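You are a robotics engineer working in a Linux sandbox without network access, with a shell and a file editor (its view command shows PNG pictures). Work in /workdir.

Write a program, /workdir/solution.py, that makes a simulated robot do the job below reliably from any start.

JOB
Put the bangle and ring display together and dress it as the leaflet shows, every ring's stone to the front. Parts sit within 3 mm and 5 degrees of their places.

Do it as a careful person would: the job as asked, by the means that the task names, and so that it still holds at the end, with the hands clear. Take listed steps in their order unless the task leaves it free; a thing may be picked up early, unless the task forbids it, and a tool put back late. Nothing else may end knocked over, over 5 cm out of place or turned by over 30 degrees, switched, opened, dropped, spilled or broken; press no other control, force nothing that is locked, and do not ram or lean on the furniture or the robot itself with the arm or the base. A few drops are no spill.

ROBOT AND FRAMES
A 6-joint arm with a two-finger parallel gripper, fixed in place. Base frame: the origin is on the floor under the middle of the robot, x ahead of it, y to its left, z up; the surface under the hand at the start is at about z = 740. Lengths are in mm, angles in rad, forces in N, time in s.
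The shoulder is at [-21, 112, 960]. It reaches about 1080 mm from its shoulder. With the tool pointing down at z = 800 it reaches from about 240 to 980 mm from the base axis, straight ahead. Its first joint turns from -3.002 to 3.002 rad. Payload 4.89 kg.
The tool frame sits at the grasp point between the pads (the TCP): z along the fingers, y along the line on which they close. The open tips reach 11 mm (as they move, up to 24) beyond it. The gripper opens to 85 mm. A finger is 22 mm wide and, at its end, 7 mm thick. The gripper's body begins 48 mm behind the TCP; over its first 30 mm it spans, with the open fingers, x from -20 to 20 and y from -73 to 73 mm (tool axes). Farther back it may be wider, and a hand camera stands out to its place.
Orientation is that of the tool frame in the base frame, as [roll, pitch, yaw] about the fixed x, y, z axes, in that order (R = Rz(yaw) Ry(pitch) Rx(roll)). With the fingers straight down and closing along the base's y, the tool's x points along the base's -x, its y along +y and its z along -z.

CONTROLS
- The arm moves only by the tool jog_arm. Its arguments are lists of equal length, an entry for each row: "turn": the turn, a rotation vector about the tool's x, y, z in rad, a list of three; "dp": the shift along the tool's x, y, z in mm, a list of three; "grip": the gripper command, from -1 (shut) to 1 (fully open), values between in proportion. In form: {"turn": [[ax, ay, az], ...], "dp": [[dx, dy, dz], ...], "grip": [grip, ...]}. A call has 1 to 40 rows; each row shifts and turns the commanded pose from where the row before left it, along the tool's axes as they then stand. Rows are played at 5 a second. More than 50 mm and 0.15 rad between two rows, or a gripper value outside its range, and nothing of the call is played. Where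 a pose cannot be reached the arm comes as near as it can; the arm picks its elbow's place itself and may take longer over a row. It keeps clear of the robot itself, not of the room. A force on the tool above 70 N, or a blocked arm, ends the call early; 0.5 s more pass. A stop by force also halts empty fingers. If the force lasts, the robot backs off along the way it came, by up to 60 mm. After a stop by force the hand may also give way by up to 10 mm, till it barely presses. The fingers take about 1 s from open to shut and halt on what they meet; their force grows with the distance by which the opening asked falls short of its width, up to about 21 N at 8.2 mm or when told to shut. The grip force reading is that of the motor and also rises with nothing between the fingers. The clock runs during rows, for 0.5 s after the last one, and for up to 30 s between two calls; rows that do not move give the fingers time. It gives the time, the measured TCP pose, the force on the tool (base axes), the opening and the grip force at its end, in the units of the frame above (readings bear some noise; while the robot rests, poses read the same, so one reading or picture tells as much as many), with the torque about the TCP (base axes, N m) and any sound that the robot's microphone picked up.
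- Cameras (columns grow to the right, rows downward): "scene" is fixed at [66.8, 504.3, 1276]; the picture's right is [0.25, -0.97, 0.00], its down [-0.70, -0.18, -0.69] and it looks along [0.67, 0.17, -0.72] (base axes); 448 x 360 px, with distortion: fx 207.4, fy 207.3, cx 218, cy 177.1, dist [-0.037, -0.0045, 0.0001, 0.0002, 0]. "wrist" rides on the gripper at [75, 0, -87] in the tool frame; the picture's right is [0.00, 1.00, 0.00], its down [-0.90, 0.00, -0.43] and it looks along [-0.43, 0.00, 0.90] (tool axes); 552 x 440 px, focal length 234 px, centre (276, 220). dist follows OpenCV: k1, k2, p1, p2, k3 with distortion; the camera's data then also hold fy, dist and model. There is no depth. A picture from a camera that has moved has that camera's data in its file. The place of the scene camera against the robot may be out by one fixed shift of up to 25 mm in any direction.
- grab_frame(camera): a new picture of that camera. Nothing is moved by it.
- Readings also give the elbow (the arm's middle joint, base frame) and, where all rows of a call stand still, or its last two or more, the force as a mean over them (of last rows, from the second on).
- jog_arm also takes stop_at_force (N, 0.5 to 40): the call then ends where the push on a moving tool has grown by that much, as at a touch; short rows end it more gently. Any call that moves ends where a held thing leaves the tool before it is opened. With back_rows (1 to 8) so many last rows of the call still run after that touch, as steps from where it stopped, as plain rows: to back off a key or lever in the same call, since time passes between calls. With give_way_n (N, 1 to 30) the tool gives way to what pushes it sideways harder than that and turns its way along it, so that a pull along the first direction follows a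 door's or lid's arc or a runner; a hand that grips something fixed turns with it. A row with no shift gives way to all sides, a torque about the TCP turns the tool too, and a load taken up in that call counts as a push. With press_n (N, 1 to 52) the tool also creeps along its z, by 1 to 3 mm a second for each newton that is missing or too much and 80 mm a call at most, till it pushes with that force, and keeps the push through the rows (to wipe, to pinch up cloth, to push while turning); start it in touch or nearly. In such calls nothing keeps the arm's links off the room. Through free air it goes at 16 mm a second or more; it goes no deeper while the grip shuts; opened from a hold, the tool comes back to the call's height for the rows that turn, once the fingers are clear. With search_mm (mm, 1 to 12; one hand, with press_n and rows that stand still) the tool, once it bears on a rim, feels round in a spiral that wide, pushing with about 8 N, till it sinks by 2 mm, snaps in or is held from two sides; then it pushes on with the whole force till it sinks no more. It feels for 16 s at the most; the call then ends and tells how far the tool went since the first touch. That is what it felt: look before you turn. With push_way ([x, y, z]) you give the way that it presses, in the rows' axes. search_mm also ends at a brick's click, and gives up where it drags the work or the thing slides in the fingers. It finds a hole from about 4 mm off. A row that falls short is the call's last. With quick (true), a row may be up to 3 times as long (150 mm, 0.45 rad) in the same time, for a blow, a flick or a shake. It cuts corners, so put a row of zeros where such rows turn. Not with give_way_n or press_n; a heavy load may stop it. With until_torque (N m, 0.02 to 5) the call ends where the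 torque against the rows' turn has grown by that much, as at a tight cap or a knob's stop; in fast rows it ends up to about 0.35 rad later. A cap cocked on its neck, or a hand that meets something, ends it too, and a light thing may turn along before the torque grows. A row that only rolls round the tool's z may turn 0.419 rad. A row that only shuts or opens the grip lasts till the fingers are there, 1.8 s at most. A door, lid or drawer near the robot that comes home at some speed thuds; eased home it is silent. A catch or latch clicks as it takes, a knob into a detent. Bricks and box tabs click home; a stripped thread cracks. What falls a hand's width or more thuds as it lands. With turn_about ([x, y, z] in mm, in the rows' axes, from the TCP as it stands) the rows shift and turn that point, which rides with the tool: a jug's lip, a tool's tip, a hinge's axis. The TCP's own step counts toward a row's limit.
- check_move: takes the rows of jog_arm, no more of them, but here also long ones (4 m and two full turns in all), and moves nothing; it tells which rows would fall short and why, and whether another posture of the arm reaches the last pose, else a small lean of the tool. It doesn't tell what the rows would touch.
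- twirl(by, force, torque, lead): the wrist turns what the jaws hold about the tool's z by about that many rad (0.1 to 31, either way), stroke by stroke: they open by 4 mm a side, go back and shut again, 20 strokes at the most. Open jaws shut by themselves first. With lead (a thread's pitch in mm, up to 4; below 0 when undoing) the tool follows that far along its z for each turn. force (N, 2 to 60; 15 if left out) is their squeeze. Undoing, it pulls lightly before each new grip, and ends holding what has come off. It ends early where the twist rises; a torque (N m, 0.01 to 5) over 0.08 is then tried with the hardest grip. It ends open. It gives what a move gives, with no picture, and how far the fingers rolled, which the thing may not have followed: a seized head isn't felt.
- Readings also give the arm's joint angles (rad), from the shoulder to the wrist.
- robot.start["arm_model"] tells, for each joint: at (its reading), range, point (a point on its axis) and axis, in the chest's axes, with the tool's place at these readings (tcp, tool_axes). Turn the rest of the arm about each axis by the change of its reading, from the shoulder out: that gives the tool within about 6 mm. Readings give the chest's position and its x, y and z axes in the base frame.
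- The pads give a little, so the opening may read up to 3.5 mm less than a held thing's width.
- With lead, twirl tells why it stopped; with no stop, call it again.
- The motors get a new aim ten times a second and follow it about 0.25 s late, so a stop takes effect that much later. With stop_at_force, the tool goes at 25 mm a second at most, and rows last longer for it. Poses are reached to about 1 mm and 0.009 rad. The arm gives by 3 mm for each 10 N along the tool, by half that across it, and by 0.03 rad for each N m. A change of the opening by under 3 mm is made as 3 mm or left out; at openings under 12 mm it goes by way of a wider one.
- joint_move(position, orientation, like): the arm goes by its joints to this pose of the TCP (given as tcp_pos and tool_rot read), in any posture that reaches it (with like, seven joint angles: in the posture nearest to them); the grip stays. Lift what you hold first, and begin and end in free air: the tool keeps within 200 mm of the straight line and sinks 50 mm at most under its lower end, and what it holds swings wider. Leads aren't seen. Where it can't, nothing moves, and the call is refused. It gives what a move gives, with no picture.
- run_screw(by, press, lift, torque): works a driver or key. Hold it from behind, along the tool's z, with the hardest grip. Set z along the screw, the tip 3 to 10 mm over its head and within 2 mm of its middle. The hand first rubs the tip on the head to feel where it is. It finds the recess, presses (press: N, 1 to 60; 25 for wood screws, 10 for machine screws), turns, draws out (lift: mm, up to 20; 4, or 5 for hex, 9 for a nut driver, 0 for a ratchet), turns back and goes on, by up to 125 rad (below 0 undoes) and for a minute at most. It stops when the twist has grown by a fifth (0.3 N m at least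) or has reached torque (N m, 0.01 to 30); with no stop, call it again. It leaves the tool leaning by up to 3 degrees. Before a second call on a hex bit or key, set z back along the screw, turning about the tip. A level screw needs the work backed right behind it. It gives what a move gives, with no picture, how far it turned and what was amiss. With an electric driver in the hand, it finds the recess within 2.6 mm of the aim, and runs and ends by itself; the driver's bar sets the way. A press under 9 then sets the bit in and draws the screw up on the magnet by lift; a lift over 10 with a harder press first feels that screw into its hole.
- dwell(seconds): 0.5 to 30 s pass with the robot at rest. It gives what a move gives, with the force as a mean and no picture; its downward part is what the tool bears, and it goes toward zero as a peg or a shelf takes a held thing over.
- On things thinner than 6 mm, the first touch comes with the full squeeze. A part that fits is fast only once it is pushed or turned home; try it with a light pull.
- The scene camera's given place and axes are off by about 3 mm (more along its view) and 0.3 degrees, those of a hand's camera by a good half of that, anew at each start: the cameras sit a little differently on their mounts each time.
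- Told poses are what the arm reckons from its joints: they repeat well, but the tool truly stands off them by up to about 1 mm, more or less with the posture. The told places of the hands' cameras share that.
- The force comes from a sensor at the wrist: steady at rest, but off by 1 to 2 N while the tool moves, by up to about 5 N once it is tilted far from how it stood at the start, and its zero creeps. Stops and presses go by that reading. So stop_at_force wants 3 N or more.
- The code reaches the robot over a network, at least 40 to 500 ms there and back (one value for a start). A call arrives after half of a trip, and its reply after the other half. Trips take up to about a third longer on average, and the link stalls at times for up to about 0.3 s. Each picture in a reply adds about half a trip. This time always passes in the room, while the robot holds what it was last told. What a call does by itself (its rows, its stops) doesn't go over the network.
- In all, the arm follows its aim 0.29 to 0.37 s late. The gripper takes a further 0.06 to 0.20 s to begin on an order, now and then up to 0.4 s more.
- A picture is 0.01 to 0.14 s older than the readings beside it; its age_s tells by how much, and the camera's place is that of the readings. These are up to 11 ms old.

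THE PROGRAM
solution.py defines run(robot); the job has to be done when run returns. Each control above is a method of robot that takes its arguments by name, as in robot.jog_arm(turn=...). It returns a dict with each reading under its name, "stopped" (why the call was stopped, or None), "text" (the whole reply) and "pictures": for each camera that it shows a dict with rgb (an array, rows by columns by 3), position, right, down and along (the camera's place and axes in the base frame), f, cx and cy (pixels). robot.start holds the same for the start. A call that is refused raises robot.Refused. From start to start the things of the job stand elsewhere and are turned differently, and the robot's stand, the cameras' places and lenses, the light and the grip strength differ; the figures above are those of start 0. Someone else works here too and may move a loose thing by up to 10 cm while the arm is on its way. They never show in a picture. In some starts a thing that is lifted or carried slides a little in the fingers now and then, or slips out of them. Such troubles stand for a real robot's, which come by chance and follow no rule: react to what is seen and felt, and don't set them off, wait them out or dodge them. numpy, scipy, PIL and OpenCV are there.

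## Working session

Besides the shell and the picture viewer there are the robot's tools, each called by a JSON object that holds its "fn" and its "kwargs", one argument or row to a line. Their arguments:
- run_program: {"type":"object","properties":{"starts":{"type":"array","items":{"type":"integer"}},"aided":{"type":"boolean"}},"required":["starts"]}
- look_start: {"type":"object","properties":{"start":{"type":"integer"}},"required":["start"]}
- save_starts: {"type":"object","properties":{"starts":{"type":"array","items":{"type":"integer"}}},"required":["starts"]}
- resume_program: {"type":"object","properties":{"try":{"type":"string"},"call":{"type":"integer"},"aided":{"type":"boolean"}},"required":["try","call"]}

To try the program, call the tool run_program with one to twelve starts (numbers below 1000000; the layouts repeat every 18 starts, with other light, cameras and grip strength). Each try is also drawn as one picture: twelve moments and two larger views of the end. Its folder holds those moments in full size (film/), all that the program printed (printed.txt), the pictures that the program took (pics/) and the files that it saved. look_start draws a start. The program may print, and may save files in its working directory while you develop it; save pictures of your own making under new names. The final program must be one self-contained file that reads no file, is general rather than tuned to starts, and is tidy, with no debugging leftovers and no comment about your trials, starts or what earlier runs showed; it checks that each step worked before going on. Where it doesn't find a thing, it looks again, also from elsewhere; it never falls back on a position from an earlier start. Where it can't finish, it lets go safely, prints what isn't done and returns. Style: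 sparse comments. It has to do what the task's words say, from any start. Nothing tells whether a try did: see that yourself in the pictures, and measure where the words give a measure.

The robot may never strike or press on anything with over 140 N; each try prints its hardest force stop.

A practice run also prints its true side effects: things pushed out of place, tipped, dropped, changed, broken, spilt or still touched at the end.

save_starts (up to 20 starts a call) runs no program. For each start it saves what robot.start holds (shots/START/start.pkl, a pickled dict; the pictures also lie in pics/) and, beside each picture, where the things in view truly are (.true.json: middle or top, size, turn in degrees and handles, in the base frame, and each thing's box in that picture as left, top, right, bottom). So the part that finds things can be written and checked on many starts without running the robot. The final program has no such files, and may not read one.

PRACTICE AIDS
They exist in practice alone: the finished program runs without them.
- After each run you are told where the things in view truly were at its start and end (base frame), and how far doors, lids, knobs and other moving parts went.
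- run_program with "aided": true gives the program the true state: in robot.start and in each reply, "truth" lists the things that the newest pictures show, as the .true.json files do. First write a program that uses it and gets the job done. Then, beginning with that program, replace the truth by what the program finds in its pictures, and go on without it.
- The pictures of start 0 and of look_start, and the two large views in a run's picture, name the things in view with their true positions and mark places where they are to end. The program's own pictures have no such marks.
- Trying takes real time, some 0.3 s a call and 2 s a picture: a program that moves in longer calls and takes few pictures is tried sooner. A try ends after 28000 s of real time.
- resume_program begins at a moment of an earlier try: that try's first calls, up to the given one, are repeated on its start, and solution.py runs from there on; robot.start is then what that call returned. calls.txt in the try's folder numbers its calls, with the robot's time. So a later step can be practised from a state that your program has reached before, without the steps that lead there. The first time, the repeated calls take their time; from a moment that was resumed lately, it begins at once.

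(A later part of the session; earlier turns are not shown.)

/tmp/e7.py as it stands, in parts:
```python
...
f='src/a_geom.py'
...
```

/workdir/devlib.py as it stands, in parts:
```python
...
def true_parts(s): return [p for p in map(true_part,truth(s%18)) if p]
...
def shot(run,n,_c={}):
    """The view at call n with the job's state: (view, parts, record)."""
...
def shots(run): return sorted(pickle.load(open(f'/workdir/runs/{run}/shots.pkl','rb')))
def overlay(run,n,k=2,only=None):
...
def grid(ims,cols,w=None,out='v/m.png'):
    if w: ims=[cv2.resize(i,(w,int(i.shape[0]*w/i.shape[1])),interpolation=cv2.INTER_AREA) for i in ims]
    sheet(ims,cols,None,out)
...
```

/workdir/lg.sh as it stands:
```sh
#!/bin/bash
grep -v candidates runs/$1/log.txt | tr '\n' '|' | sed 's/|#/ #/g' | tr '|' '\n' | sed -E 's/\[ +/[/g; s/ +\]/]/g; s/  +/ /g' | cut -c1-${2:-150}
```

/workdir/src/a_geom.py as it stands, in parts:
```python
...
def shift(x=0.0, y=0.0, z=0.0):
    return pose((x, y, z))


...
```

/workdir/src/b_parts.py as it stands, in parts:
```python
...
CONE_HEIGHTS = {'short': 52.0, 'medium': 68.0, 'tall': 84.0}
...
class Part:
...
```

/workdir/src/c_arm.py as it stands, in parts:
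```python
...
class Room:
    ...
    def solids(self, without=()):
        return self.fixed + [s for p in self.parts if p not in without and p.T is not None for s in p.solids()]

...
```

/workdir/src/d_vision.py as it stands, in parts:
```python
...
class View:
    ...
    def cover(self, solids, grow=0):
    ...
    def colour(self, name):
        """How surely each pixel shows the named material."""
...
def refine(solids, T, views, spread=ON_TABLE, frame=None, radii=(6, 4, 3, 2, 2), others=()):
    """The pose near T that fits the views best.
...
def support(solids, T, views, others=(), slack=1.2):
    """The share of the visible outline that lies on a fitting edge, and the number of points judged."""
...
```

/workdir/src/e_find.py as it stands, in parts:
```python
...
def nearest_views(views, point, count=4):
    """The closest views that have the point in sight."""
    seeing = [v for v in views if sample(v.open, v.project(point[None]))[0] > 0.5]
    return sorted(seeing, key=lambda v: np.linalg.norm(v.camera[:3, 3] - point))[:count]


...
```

View /workdir/v/m.png

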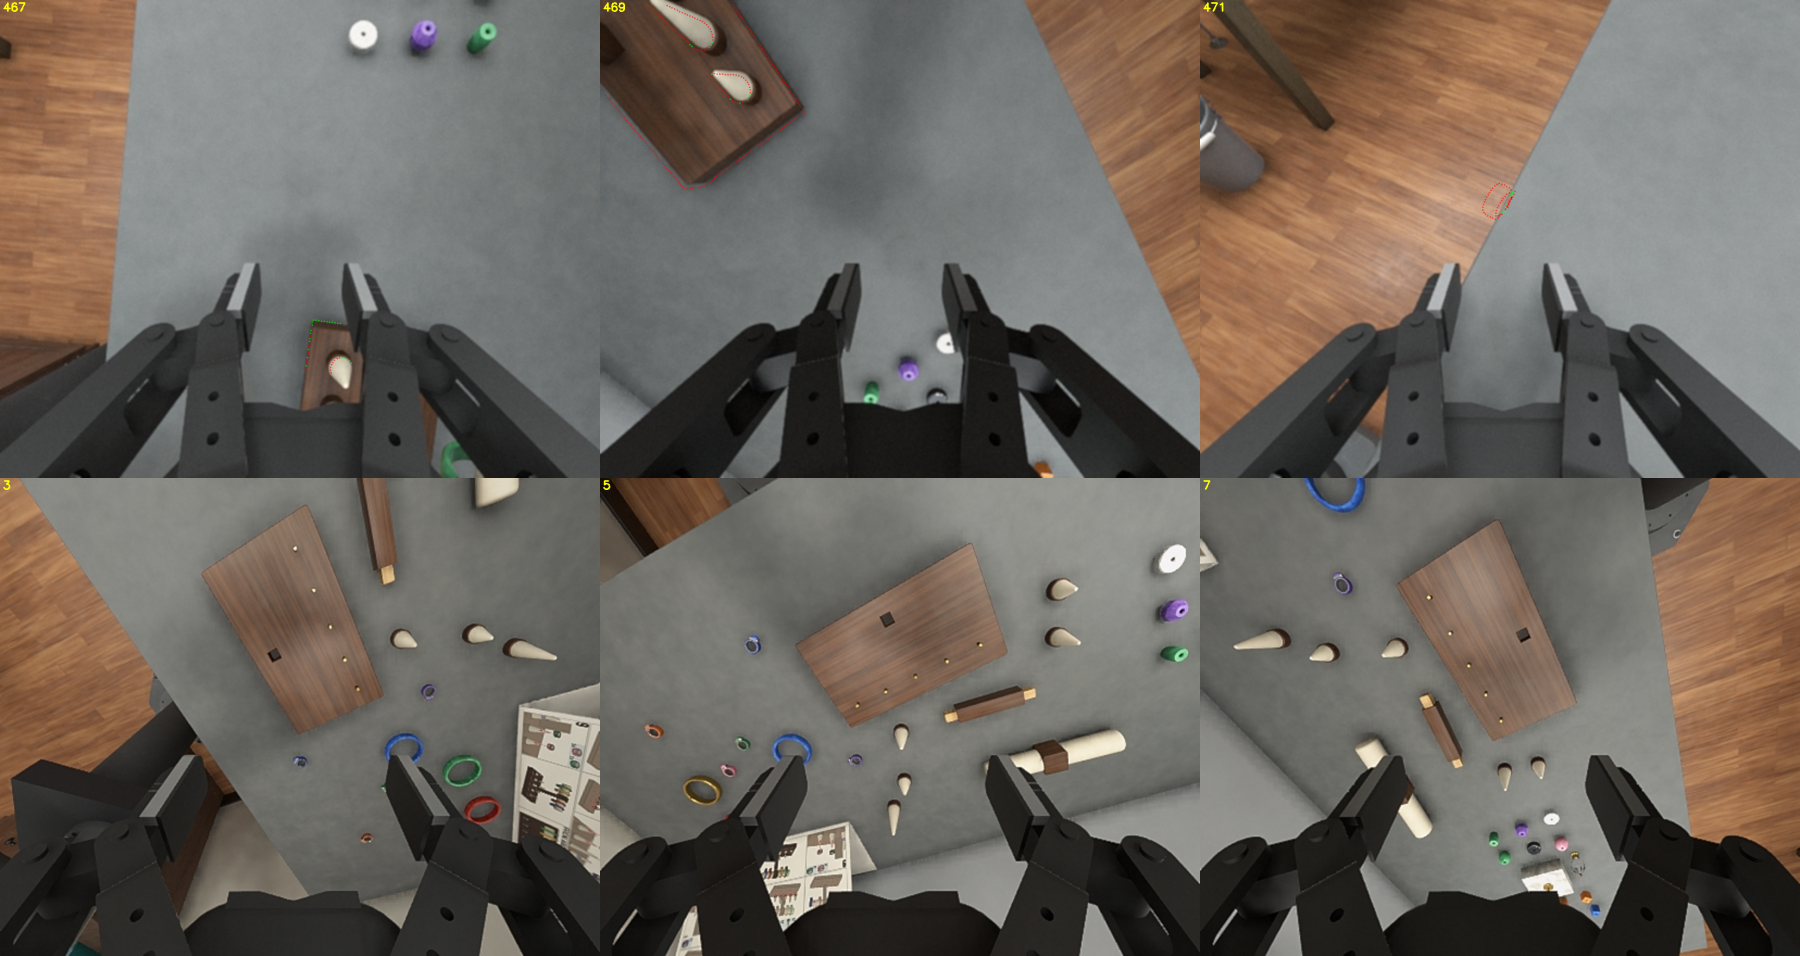

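```bash
cd /workdir && sed -n 96,104p runs/020_start9/calls.txt; sed -n 112,118p runs/020_start9/calls.txt; ./lg.sh 020_start6 140 | grep -B4 -A6 "not where it was"; ./lg.sh 020_start8 140 | grep -B3 -A3 "not where it was"; grep "candidates medium" runs/020_start6/log.txt | head -3 | cut -c1-420; grep "candidates medium" runs/020_start14/log.txt | head -3 | cut -c1-420
cat > /tmp/a.py <<'E'
from devlib import *
grid([overlay('020_start9',n,2) for n in (96,103)]+[overlay('020_start6',393,2),overlay('020_start8',311,2),overlay('020_start6',452,2),overlay('020_start6',461,2)],3,600)
E
python /tmp/a.py
```

```text
96 257.1 s grab_frame
97 259.1 s jog_arm
98 261.5 s jog_arm
99 264.7 s jog_arm
100 266.1 s jog_arm
101 269.0 s jog_arm
102 272.2 s jog_arm
103 272.6 s grab_frame
104 275.5 s jog_arm
112 297.9 s grab_frame
113 301.0 s jog_arm
114 301.4 s grab_frame
115 303.4 s jog_arm
116 305.9 s jog_arm
117 308.0 s jog_arm
118 310.6 s jog_arm
 MISS blue bangle [-0.4 -0.24 0.06] 0.5 0.2
 TRUE blue bangle [-1.99 1.09 0.5] 90.4 90
pick short cone 23.7 tilt 28 28 #393
 sight short cone -0.0 [0. 0. 0.] [0. 0. 0.]
TROUBLE short cone the short cone is not where it was
FIND short cone [180.51 635.13 740.] #396 #398 #400
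 sight short cone 0.16 [3.3 -1.51 0.] [-0. -0. 14.08] #402
 sight short cone 0.14 [-0.1 -3.93 0.] [-0.02 -0.38 -1.08] #404
 sight short cone 0.14 [-6.22 5. 0.] [-5.47 -1.65 15.55] #406 #408 #410
 sight short cone 0.21 [-1.73 -1.19 0.] [0.23 -0.31 -1.1] #412
 sight short cone 0.11 [0.97 2.78 0.] [0. -0. 4.68] #414 #416 #418 #420
 TRUE green bangle [-1.25 -1.54 0.5] 90.0 90
pick short cone 23.0 tilt 28 28 #311
 sight short cone 0.0 [0. 0. 0.] [0. 0. 0.]
TROUBLE short cone the short cone is not where it was
FIND short cone [152.93 849.96 740.] #314 #316 #318
 sight short cone 0.35 [0.4 0.94 0.] [0. -0.92 -2.64] #320
 sight short cone 0.16 [3.3 3.95 0.] [-0.06 2.71 -7.75] #322
 candidates medium cone [(1.19, ([240., 724.]), 'medium'), (1.18, ([183., 905.]), 'short'), (1.17, ([145., 732.]), 'medium'), (1.15, ([240., 433.]), 'tall'), (1.11, ([180., 636.]), 'short'), (0.47, ([247., 861.]), 'short'), (0.43, ([581., 194.]), 'tall'), (0.43, ([373., 926.]), 'medium'), (0.37, ([313., 805.]), 'short')]
 candidates medium cone [(1.04, ([181., 635.]), 'short'), (0.98, ([186., 903.]), 'short'), (0.98, ([241., 433.]), 'medium'), (0.95, ([149., 730.]), 'medium'), (0.94, ([240., 722.]), 'medium'), (0.39, ([252., 855.]), 'medium'), (0.32, ([323., 797.]), 'short'), (0.31, ([579., 194.]), 'short')]
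 candidates medium cone [(1.11, ([581., 300.]), 'tall'), (0.73, ([592., 312.]), 'short'), (0.68, ([576., 286.]), 'short'), (0.68, ([599., 293.]), 'short'), (0.58, ([574., 318.]), 'short'), (0.56, ([609., 297.]), 'short'), (0.56, ([577., 276.]), 'short'), (0.55, ([594., 327.]), 'tall'), (0.52, ([554., 296.]), 'short'), (0.3, ([470., 547.]), 'medium'), (0.28, ([582., 197.]), 'short'), (0.21, ([396., 547.]), 'short')]
 candidates medium cone [(0.93, ([170., 617.]), 'medium'), (0.79, ([652., 679.]), 'tall'), (0.77, ([299., 625.]), 'medium'), (0.75, ([259., 544.]), 'medium'), (0.7, ([508., 707.]), 'short'), (0.5, ([276., 771.]), 'short'), (0.41, ([331., 702.]), 'short'), (0.33, ([634., 199.]), 'short')]
 candidates medium cone [(1.18, ([302., 621.]), 'medium'), (1.12, ([654., 676.]), 'short'), (1.11, ([171., 612.]), 'medium'), (1.09, ([505., 712.]), 'short'), (1.04, ([263., 543.]), 'medium'), (0.52, ([277., 769.]), 'medium'), (0.39, ([334., 693.]), 'short'), (0.36, ([293., 749.]), 'short'), (0.31, ([632., 207.]), 'short')]
```

View /workdir/v/m.png

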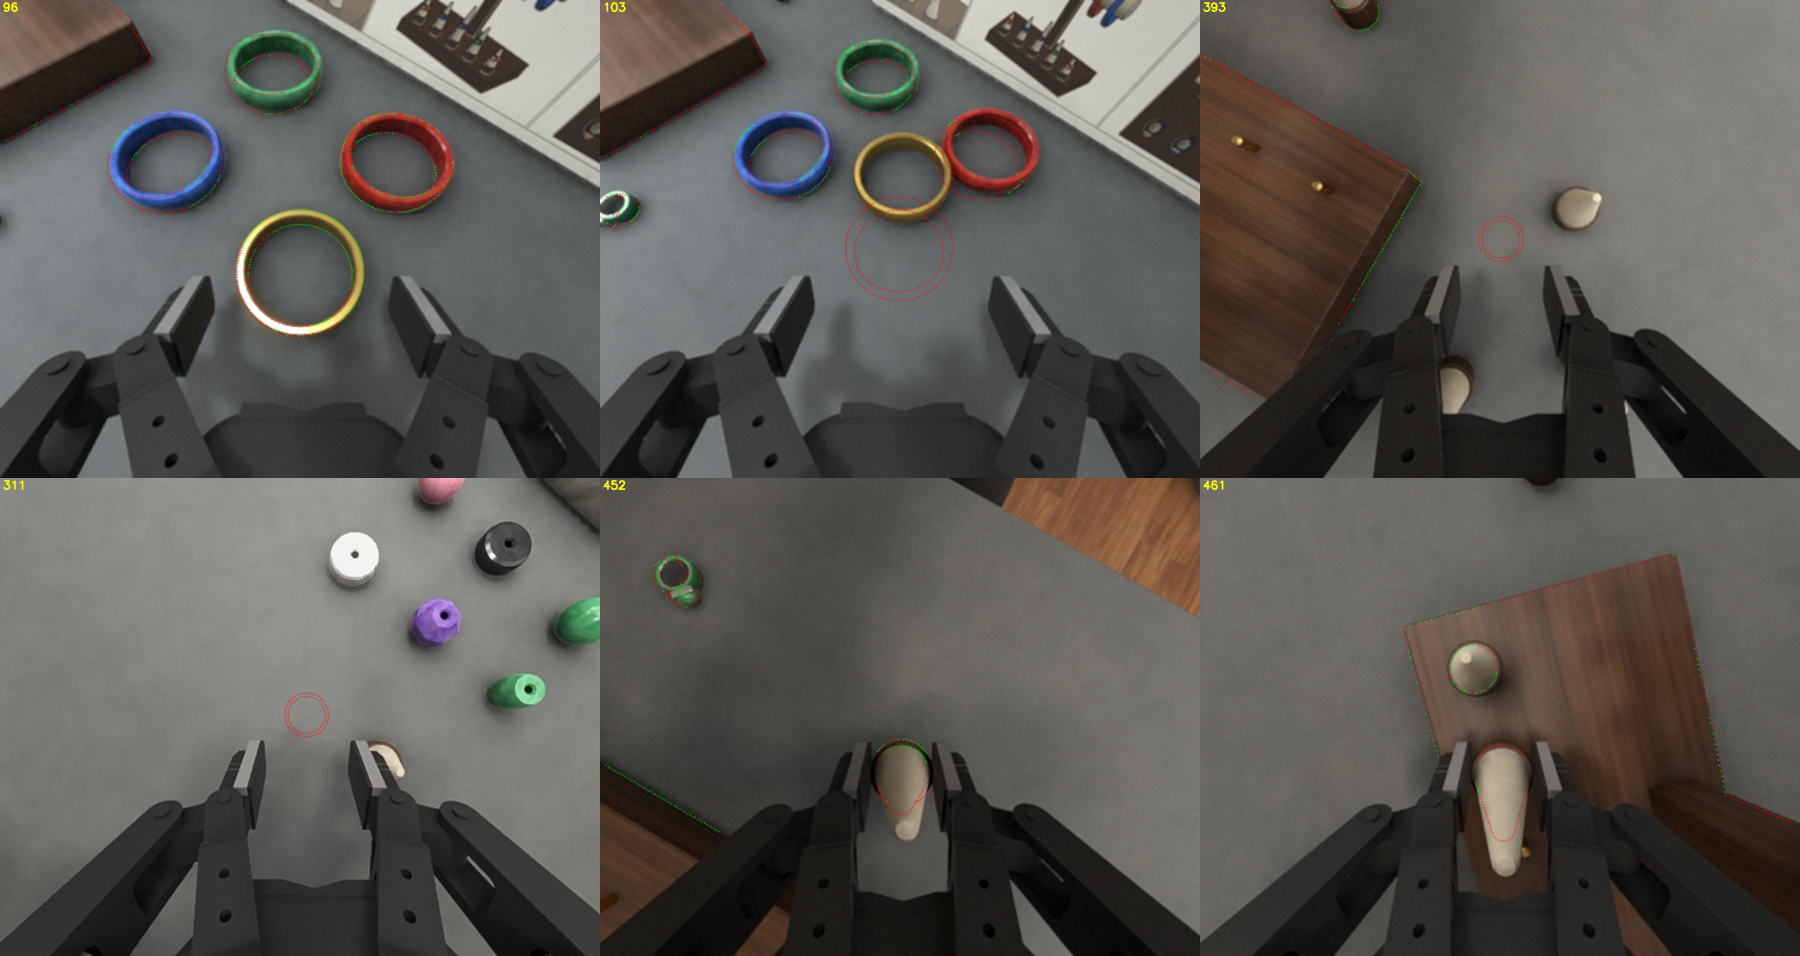

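```bash
cd /workdir && cat > t_cone.py <<'E'
from devlib import *
import sys
np.set_printoptions(suppress=True,precision=2,linewidth=220)
def filled(part,T,views):
    return sum(((v.colour('cream')-0.35)*v.open*v.cover(part.solids(T)[1:])).sum() for v in views)
bad=0
for run in sys.argv[1:]:
    S=shots(run)[:14]; V=[shot(run,n)[0] for n in S]; n=int(run.split('start')[1]); parts=true_parts(n); out=[]
    for p in parts:
        if p.kind!='cone': continue
        oth=[s for q in parts if q is not p for s in q.solids()]
        near=nearest_views(V,p.T[:3,3],5); f=[];sh=[];fa=[]
        for var in CONE_HEIGHTS:
            q=Part('cone',var); T=refine(q.shape,shift(1,1)@p.T,near,radii=(4,3,2,2),others=oth); s,c=support(q.shape,T,near,oth); sh.append(s*c/(c+8)); f.append(filled(q,T,near)); fa.append(filled(q,T,nearest_views(V,p.T[:3,3],14)))
        k=list(CONE_HEIGHTS).index(p.variant); mg=lambda a:(a[k]-max(x for i,x in enumerate(a) if i!=k))/max(a)
        out.append('%s %+.2f %+.2f %+.2f'%(p.variant[0],mg(sh),mg(f),mg(fa)))
    print(run[4:],' | '.join(out))
E
python t_cone.py 016_start0 016_start7 019_start4 019_start5 020_start1 020_start6 020_start8 020_start9 020_start11 020_start14
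```

```text
start0 s +0.23 +0.14 +0.11 | m +0.12 +0.10 +0.08 | t +0.13 +0.09 +0.11 | m +0.09 +0.05 +0.05 | s +0.22 +0.10 +0.11
start7 s +0.19 +0.15 +0.15 | m +0.09 +0.03 +0.04 | t +0.13 +0.11 +0.09 | m +0.14 +0.09 +0.09 | s +0.18 +0.15 +0.16
start4 s +0.16 +0.10 +0.12 | m +0.19 +0.12 +0.10 | t +0.18 +0.15 +0.15 | m +0.12 +0.10 +0.10 | s +0.23 +0.13 +0.13
start5 s +0.18 +0.11 +0.11 | m +0.07 +0.07 +0.08 | t +0.13 +0.11 +0.11 | m +0.14 +0.13 +0.10 | s +0.20 +0.11 +0.08
start1 s +0.23 +0.15 +0.13 | m +0.18 +0.07 +0.07 | t +0.09 +0.09 +0.08 | m +0.13 +0.10 +0.09 | s +0.25 +0.14 +0.13
start6 s +0.19 +0.10 +0.11 | m +0.05 +0.07 +0.08 | t -0.01 +0.14 +0.11 | m +0.10 +0.03 +0.04 | s +0.15 +0.09 +0.10
start8 s +0.04 +0.01 +0.04 | m +0.08 +0.09 +0.08 | t +0.14 +0.15 +0.14 | m +0.17 +0.08 +0.07 | s +0.17 +0.10 +0.10
start9 s +0.16 +0.08 +0.09 | m +0.11 +0.07 +0.08 | t +0.15 +0.11 +0.12 | m +0.09 +0.10 +0.10 | s +0.21 +0.12 +0.10
start11 s +0.28 +0.16 +0.17 | m +0.17 +0.09 +0.06 | t +0.14 +0.16 +0.14 | m +0.16 +0.07 +0.08 | s +0.14 +0.06 +0.08
start14 s +0.20 +0.14 +0.13 | m +0.10 +0.12 +0.09 | t -0.05 +0.12 +0.10 | m +0.12 +0.08 +0.08 | s +0.13 +0.04 +0.10
```

```bash
cd /workdir && cat > /tmp/a.py <<'E'
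from devlib import *
ims=[]
for run,n in (('020_start8',121),('020_start8',203),('020_start9',232),('019_start5',200)):
    im=overlay(run,n,3); ims.append(im[330:1150,380:1280])
grid(ims,2,800)
E
python /tmp/a.py
```

```text
(no output)
```

View /workdir/v/m.png

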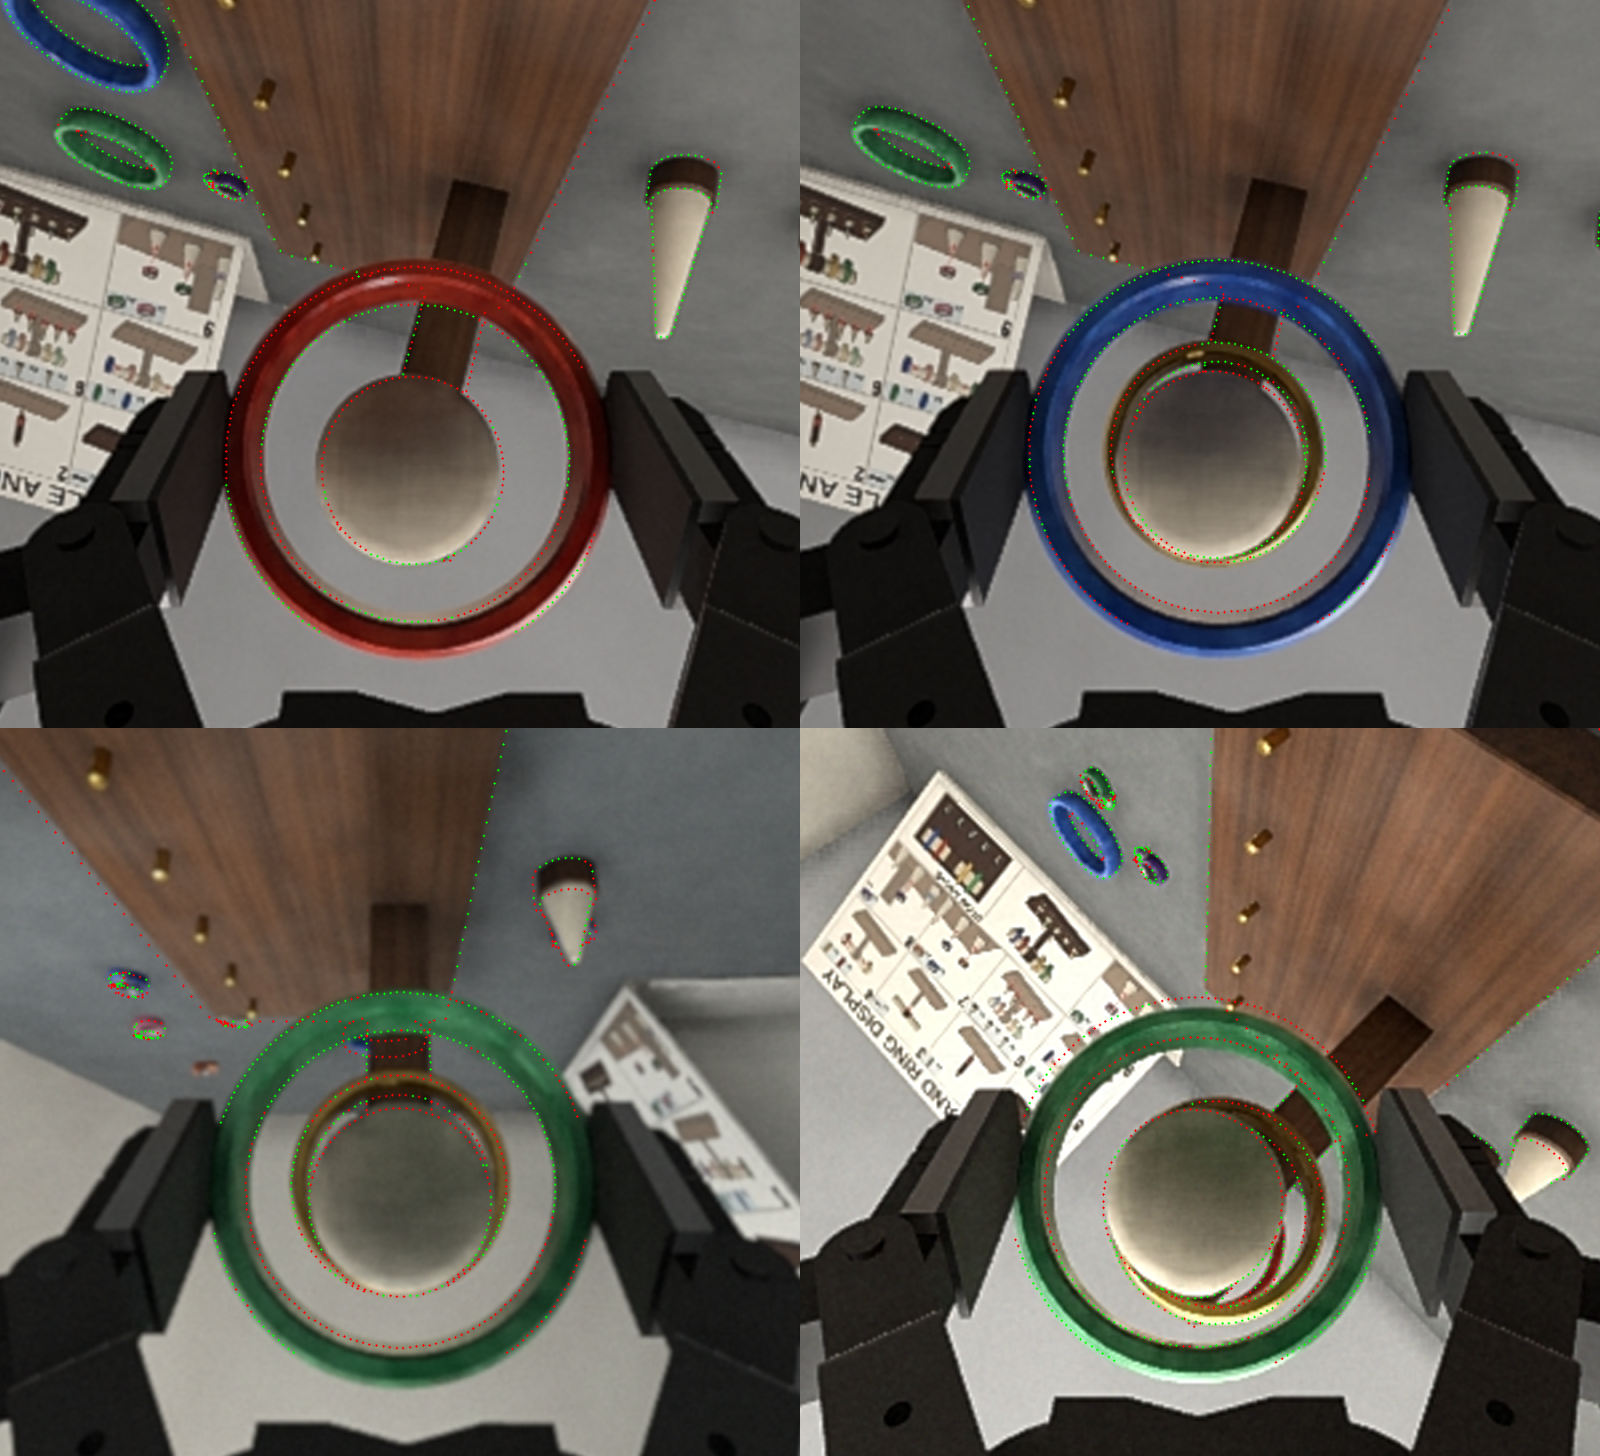

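```bash
cd /workdir && wc -l src/*.py h_*.py && cat src/a_geom.py src/b_parts.py
```

```text
   219 src/a_geom.py
   114 src/b_parts.py
   302 src/c_arm.py
   322 src/d_vision.py
   148 src/e_find.py
   176 src/f_plan.py
   335 src/g_eyes.py
   268 src/h_hands.py
   226 src/i_job.py
    10 src/j_run.py
    50 h_aided.py
    11 h_full.py
    87 h_log.py
    35 h_rings.py
    11 h_s2.py
    17 h_survey.py
  2331 total
"""Builds the bangle and ring display and dresses it as its leaflet shows."""
import copy
import itertools
import re
from contextlib import contextmanager, suppress
from functools import lru_cache

import cv2
import numpy as np
from scipy.spatial.transform import Rotation

TABLE = 740.0
X, Y, Z = np.eye(3)


class Trouble(Exception):
    """A step did not work out."""


# ---------------------------------------------------------------- geometry

def unit(v):
    return np.asarray(v, float) / np.linalg.norm(v)


def pose(p=(0, 0, 0), R=None):
    T = np.eye(4)
    T[:3, 3] = p
    if R is not None:
        T[:3, :3] = R
    return T


def shift(x=0.0, y=0.0, z=0.0):
    return pose((x, y, z))


def spin(axis, degrees):
    return pose(R=cv2.Rodrigues(np.asarray(axis, float) * np.radians(degrees))[0])


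def inv(T):
    return pose(-T[:3, :3].T @ T[:3, 3], T[:3, :3].T)


def apply(T, P):
    return np.asarray(P, float) @ T[:3, :3].T + T[:3, 3]


def rotvec(R):
    return Rotation.from_matrix(R[:3, :3]).as_rotvec()


def angle(a, b):
    return np.degrees(np.arccos(np.clip(unit(a) @ unit(b), -1, 1)))


def apart(A, B):
    return np.linalg.norm(A[:3, 3] - B[:3, 3])


def heading(v):
    return np.degrees(np.arctan2(v[1], v[0]))


def flat(x, y, yaw, z=0.0):
    return shift(x, y, TABLE + z) @ spin(Z, yaw)


def blend(A, B, t):
    turn = Rotation.from_rotvec(t * rotvec(inv(A) @ B)).as_matrix()
    return pose(A[:3, 3] + t * (B[:3, 3] - A[:3, 3]), A[:3, :3] @ turn)


def circle(radius, z, n=32):
    a = np.arange(n) * 2 * np.pi / n
    return np.stack([radius * np.cos(a), radius * np.sin(a), np.full(n, float(z))], 1)


class Box:
    def __init__(self, size, at=None, colour=None, rounding=0.0):
        self.half, self.rounding = np.array(size, float) / 2, rounding
        self.at = np.eye(4) if at is None else at
        self.colour = colour
        bulges = [unit(v) * rounding for v in itertools.product((0, 1), repeat=3) if any(v)] if rounding else [0]
        self.corners = np.array([signs * (self.half - rounding + bulge)
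                                 for signs in itertools.product((-1, 1), repeat=3) for bulge in bulges])
        self.reach = np.linalg.norm(self.half)

    def distance(self, P):
        d = np.abs(P) - self.half + self.rounding
        return np.linalg.norm(np.maximum(d, 0), axis=-1) + np.minimum(d.max(-1), 0) - self.rounding

    def skin(self, step):
        axes = [np.linspace(-h, h, int(np.ceil(2 * h / step)) + 1) for h in self.half]
        P = np.stack(np.meshgrid(*axes), -1).reshape(-1, 3)
        return P[self.distance(P) > -1e-6]


class Dome(Box):
    """Half an egg with these semi-axes, bulging towards -y."""

    def __init__(self, axes, at, colour):
        super().__init__(2 * np.array(axes), at, colour)
        hoops = np.vstack([circle(np.cos(a), -np.sin(a), 20) for a in np.linspace(0, 1.4, 6)])
        self.corners = hoops[:, (0, 2, 1)] * self.half

    def distance(self, P):
        return np.maximum((np.linalg.norm(P / self.half, axis=-1) - 1) * self.half.min(), P[..., 1])

    def skin(self, step):
        return self.corners[::7]


class Round:
    """A cylinder, cone, barrel or tube along z, with radius low at its foot and high at its top, which may be rounded."""

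    def __init__(self, low, high, length, at=None, colour=None, bore=0.0, belly=0.0, rounding=0.0):
        self.low, self.high, self.h, self.bore, self.belly = low, high, length / 2, bore, belly
        self.at = np.eye(4) if at is None else at
        self.colour = colour
        levels = np.linspace(-self.h, self.h, 5 if belly else 2)
        hoops = [(self.radius(z), z) for z in levels]
        if rounding:
            hoops[-1:] = [(high - rounding * (1 - np.cos(a)), self.h - rounding * (1 - np.sin(a)))
                          for a in np.linspace(0, np.pi / 2, 5)]
        self.corners = np.vstack([circle(r, z) for r, z in hoops])
        self.reach = np.hypot(max(low, high) + belly, self.h)

    def radius(self, z):
        t = np.clip(z / self.h, -1, 1)
        return self.low + (self.high - self.low) * (t + 1) / 2 + self.belly * (1 - t * t)

    def distance(self, P):
        r = np.hypot(P[..., 0], P[..., 1])
        side = r - self.radius(P[..., 2])
        if self.bore:
            side = np.maximum(side, self.bore - r)
        end = np.abs(P[..., 2]) - self.h
        outside = np.hypot(np.maximum(side, 0), np.maximum(end, 0))
        return outside + np.minimum(np.maximum(side, end), 0)

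    def skin(self, step):
        levels = np.linspace(-self.h, self.h, int(np.ceil(2 * self.h / step)) + 1)
        hoops = [(self.radius(z), z) for z in levels]
        for z in (-self.h, self.h):
            hoops += [(r, z) for r in np.arange(self.bore, self.radius(z), step)]
        return np.vstack([circle(r, z, int(2 * np.pi * r / step) + 3) for r, z in hoops])


def skin(solids, step):
    return np.vstack([apply(s.at, s.skin(step)) for s in solids])


def placed(solids, T):
    return [(s, T @ s.at) for s in solids]


def moved(solid, T):
    solid = copy.copy(solid)
    solid.at = T @ solid.at
    return solid


def distance(solids, P, far=60.0):
    """Distance of each point from the nearest of the placed solids, capped at far."""
    d = np.full(len(P), far)
    low, high = P.min(0), P.max(0)
    for s, T in solids:
        c = T[:3, 3]
        if np.linalg.norm(np.maximum(np.maximum(low - c, c - high), 0)) < s.reach + far:
            d = np.minimum(d, s.distance((P - c) @ T[:3, :3]))
    return d


# ---------------------------------------------------------------- the hand

def tip(width):
    """How far the finger tips reach beyond the TCP."""
    return float(np.interp(width, (0, 21, 30, 47, 60, 74, 85), (24, 24, 23.4, 21.3, 18.6, 15, 11)))


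def link(a, b, depth, thickness):
    """A finger link between two (y, z) points."""
    a, b = np.array([0, *a]), np.array([0, *b])
    along = unit(b - a)
    at = pose((a + b) / 2, np.array([X, np.cross(along, X), along]).T)
    return Box((depth, thickness, np.linalg.norm(b - a) + thickness * 0.7), at)


@lru_cache(None)
def hand(width):
    y, z = width / 2, tip(width)
    knee = (53 + 0.14 * width, -58 - 0.32 * width)
    finger = [Box((22, 7, 38), shift(0, y + 3.5, z - 19)),
              link((y + 7, z - 19), (y + 24, z - 50), 14, 9),
              link((y + 7, z - 40), (y + 24, z - 51), 27, 12),
              link((y + 8, z - 44), (13, -78), 39, 13),
              link((y + 25, z - 51), knee, 27, 13),
              link((31, -84), knee, 20, 13)]
    mirrored = [Box(2 * s.half, spin(Z, 180) @ s.at) for s in finger]
    return finger + mirrored + [Box((40, 44, 14), shift(z=-55)),
                                Box((40, 76, 20), shift(z=-70)),
                                Round(39, 39, 88, shift(z=-126)),
                                Box((26, 40, 44), shift(-46, 0, -97)),
                                Box((44, 14, 14), shift(54, 0, -109) @ spin(Y, -25.5)),
                                Box((28, 40, 26), shift(80, 0, -97) @ spin(Y, -25.5))]


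OPEN_PADS = [Box((22, 1.2, 26), shift(0, y, -2), 'black') for y in (-43.1, 43.1)]


@lru_cache(None)
def hand_skin(width):
    """Points on the hand, and the room that each should be given."""
    solids = hand(width)
    room = [0, 1, 2, 2, 3, 3] * 2 + [2, 3, 4, 5, 5, 6]
    points = [skin([s], 6 + 1.5 * r) for s, r in zip(solids, room)]
    return np.vstack(points), np.concatenate([np.full(len(p), r) for p, r in zip(points, room)])


# ---------------------------------------------------------------- the kit
# Board axes: x along the row of pins, y towards the socket, so the front is -y.

BOARD_TOP, PIN_HEIGHT, PIN_Y, SOCKET_Y = 30.0, 13.0, -48.0, 50.0
PIN_X = (-112.0, -56.0, 0.0, 56.0, 112.0)
POST_BODY, TENON, BLOCK, BAR_HALF, BAR_RADIUS = 120.0, 22.0, 46.0, 128.0, 22.0
BANGLE_RADIUS, BANGLE_BORE, BANGLE_WIDTH = 37.0, 32.5, 15.0
CONE_RADIUS, CONE_FOOT, CONE_LOW, CONE_HIGH = 15.4, 16.5, 13.0, 3.0
RING_RADIUS, RING_BORE, RING_HEIGHT = 11.5, 9.0, 9.0
CONE_HEIGHTS = {'short': 52.0, 'medium': 68.0, 'tall': 84.0}

# What the leaflet shows, in its order: places along the bar, and the pins from the left.
BANGLE_STEPS = ({'gilt': -54.0, 'red': 54.0}, {'green': -97.0, 'blue': 97.0})
CONE_ROW = ('short', 'medium', 'tall', 'medium', 'short')
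RING_STEPS = (('orange', 'blue'), ('purple',), ('green', 'pink'))
RING_ROW = sum(RING_STEPS, ())


@lru_cache(None)
def shape(kind, variant=None):
    if kind == 'board':
        pins = [Round(2.5, 2.5, PIN_HEIGHT, shift(x, PIN_Y, BOARD_TOP + PIN_HEIGHT / 2)) for x in PIN_X]
        return [Box((300, 170, BOARD_TOP), shift(z=BOARD_TOP / 2), 'wood', 1.5)] + pins
    if kind == 'post':
        tenons = [Box((16, 16, TENON), shift(z=s * (POST_BODY + TENON) / 2), 'beech', 1.0) for s in (-1, 1)]
        return [Box((28, 28, POST_BODY), None, 'wood', 1.5)] + tenons
    if kind == 'bar':
        arm = BAR_HALF - BLOCK / 2
        arms = [Round(BAR_RADIUS, BAR_RADIUS, arm, spin(Y, turn) @ shift(z=BAR_HALF - arm / 2), 'cream', rounding=7.0)
                for turn in (-90, 90)]
        return [Box((BLOCK,) * 3, None, 'wood', 2.5)] + arms
    if kind == 'bangle':
        return [Round(35.6, 35.6, BANGLE_WIDTH, None, variant + ' glossy', BANGLE_BORE, 1.7)]
    if kind == 'cone':
        h = CONE_HEIGHTS[variant] - 1
        return [Round(CONE_RADIUS, CONE_RADIUS, CONE_FOOT, shift(z=CONE_FOOT / 2), 'wood'),
                Round(CONE_LOW, CONE_HIGH, h - CONE_FOOT, shift(z=(h + CONE_FOOT) / 2), 'cream')]
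    if kind == 'ring':
        facets = [Box((13.5, 3, 0.1), shift(0, -12.5, z), 'silver shiny') for z in (-4.3, 4.3)]
        return [Round(11.1, 11.1, RING_HEIGHT, None, variant + ' shiny', RING_BORE, 0.7),
                Box((13.5, 3, 8.6), shift(y=-12.5)), Dome((5.7, 5, 3.8), shift(y=-14), variant + ' glossy')] + facets
    if kind == 'leaflet':
        return [Box((423, 2, 303), spin(X, -29.6) @ shift(0, 1, 151.5), 'paper'),
                Box((423, 165, 2), shift(0, 82.5, 1))]
    raise ValueError(kind)


class Part:
    def __init__(self, kind, variant=None, T=None, pin=None):
        self.kind, self.variant, self.T, self.pin = kind, variant, T, pin
        self.shape = shape(kind, variant)
        self.mounted = False
        self.last = None

    def __str__(self):
        return f'{self.variant} {self.kind}' if self.variant else self.kind

    def solids(self, T=None):
        return placed(self.shape, self.T if T is None else T)

    @property
    def skin(self):
        return part_skin(self.kind, self.variant)


@lru_cache(None)
def part_skin(kind, variant):
    return skin(shape(kind, variant), 5 if kind in ('ring', 'cone') else 8)


@lru_cache(None)
def symmetries(kind):
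    """The turns that leave a part looking the same."""
    yaws = {'post': 90, 'bar': 180, 'bangle': 15, 'cone': 15}.get(kind, 360)
    flips = (0, 180) if kind in ('post', 'bangle', 'ring') else (0,)
    return [spin(Y, flip) @ spin(Z, yaw) for flip in flips for yaw in range(0, 360, yaws)]


def most_like(T, place, kind):
    """Of the poses that a part of this kind can have at a place, the one turned most like T."""
    return max((place @ S for S in symmetries(kind)), key=lambda P: np.sum(P[:3, :3] * T[:3, :3]))


def home(part):
    """Where a part belongs, in the board's frame."""
    bar = shift(0, SOCKET_Y, BOARD_TOP + POST_BODY + BLOCK / 2)
    if part.kind == 'post':
        return shift(0, SOCKET_Y, BOARD_TOP + POST_BODY / 2)
    if part.kind == 'bar':
        return bar
    if part.kind == 'bangle':
        return on_bar({**BANGLE_STEPS[0], **BANGLE_STEPS[1]}[part.variant])
    if part.kind == 'cone':
        return shift(PIN_X[part.pin], PIN_Y, BOARD_TOP)
    return on_cone(part.pin)


def on_cone(pin):
    """A ring seated on the cone of this pin, in the board's frame."""
    rise = (CONE_HEIGHTS[CONE_ROW[pin]] - CONE_FOOT) * (CONE_LOW - RING_BORE) / (CONE_LOW - CONE_HIGH)
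    return shift(PIN_X[pin], PIN_Y, BOARD_TOP + CONE_FOOT + rise + RING_HEIGHT / 2 - 1.2)


def on_bar(x):
    """A bangle hanging from the bar, in the board's frame."""
    return shift(x, SOCKET_Y, BOARD_TOP + POST_BODY + BLOCK / 2 + BAR_RADIUS - BANGLE_BORE) @ spin(Y, 90)


def near(part, T, tolerance):
    """Whether the part stands at T, to within tolerance at every point."""
    P = np.array([(0, 0, 0), (0, 0, 37.0)]) if part.kind in ('bangle', 'cone') else part.skin
    return np.linalg.norm(apply(part.T, P) - apply(T, P), axis=1).max() < tolerance
```

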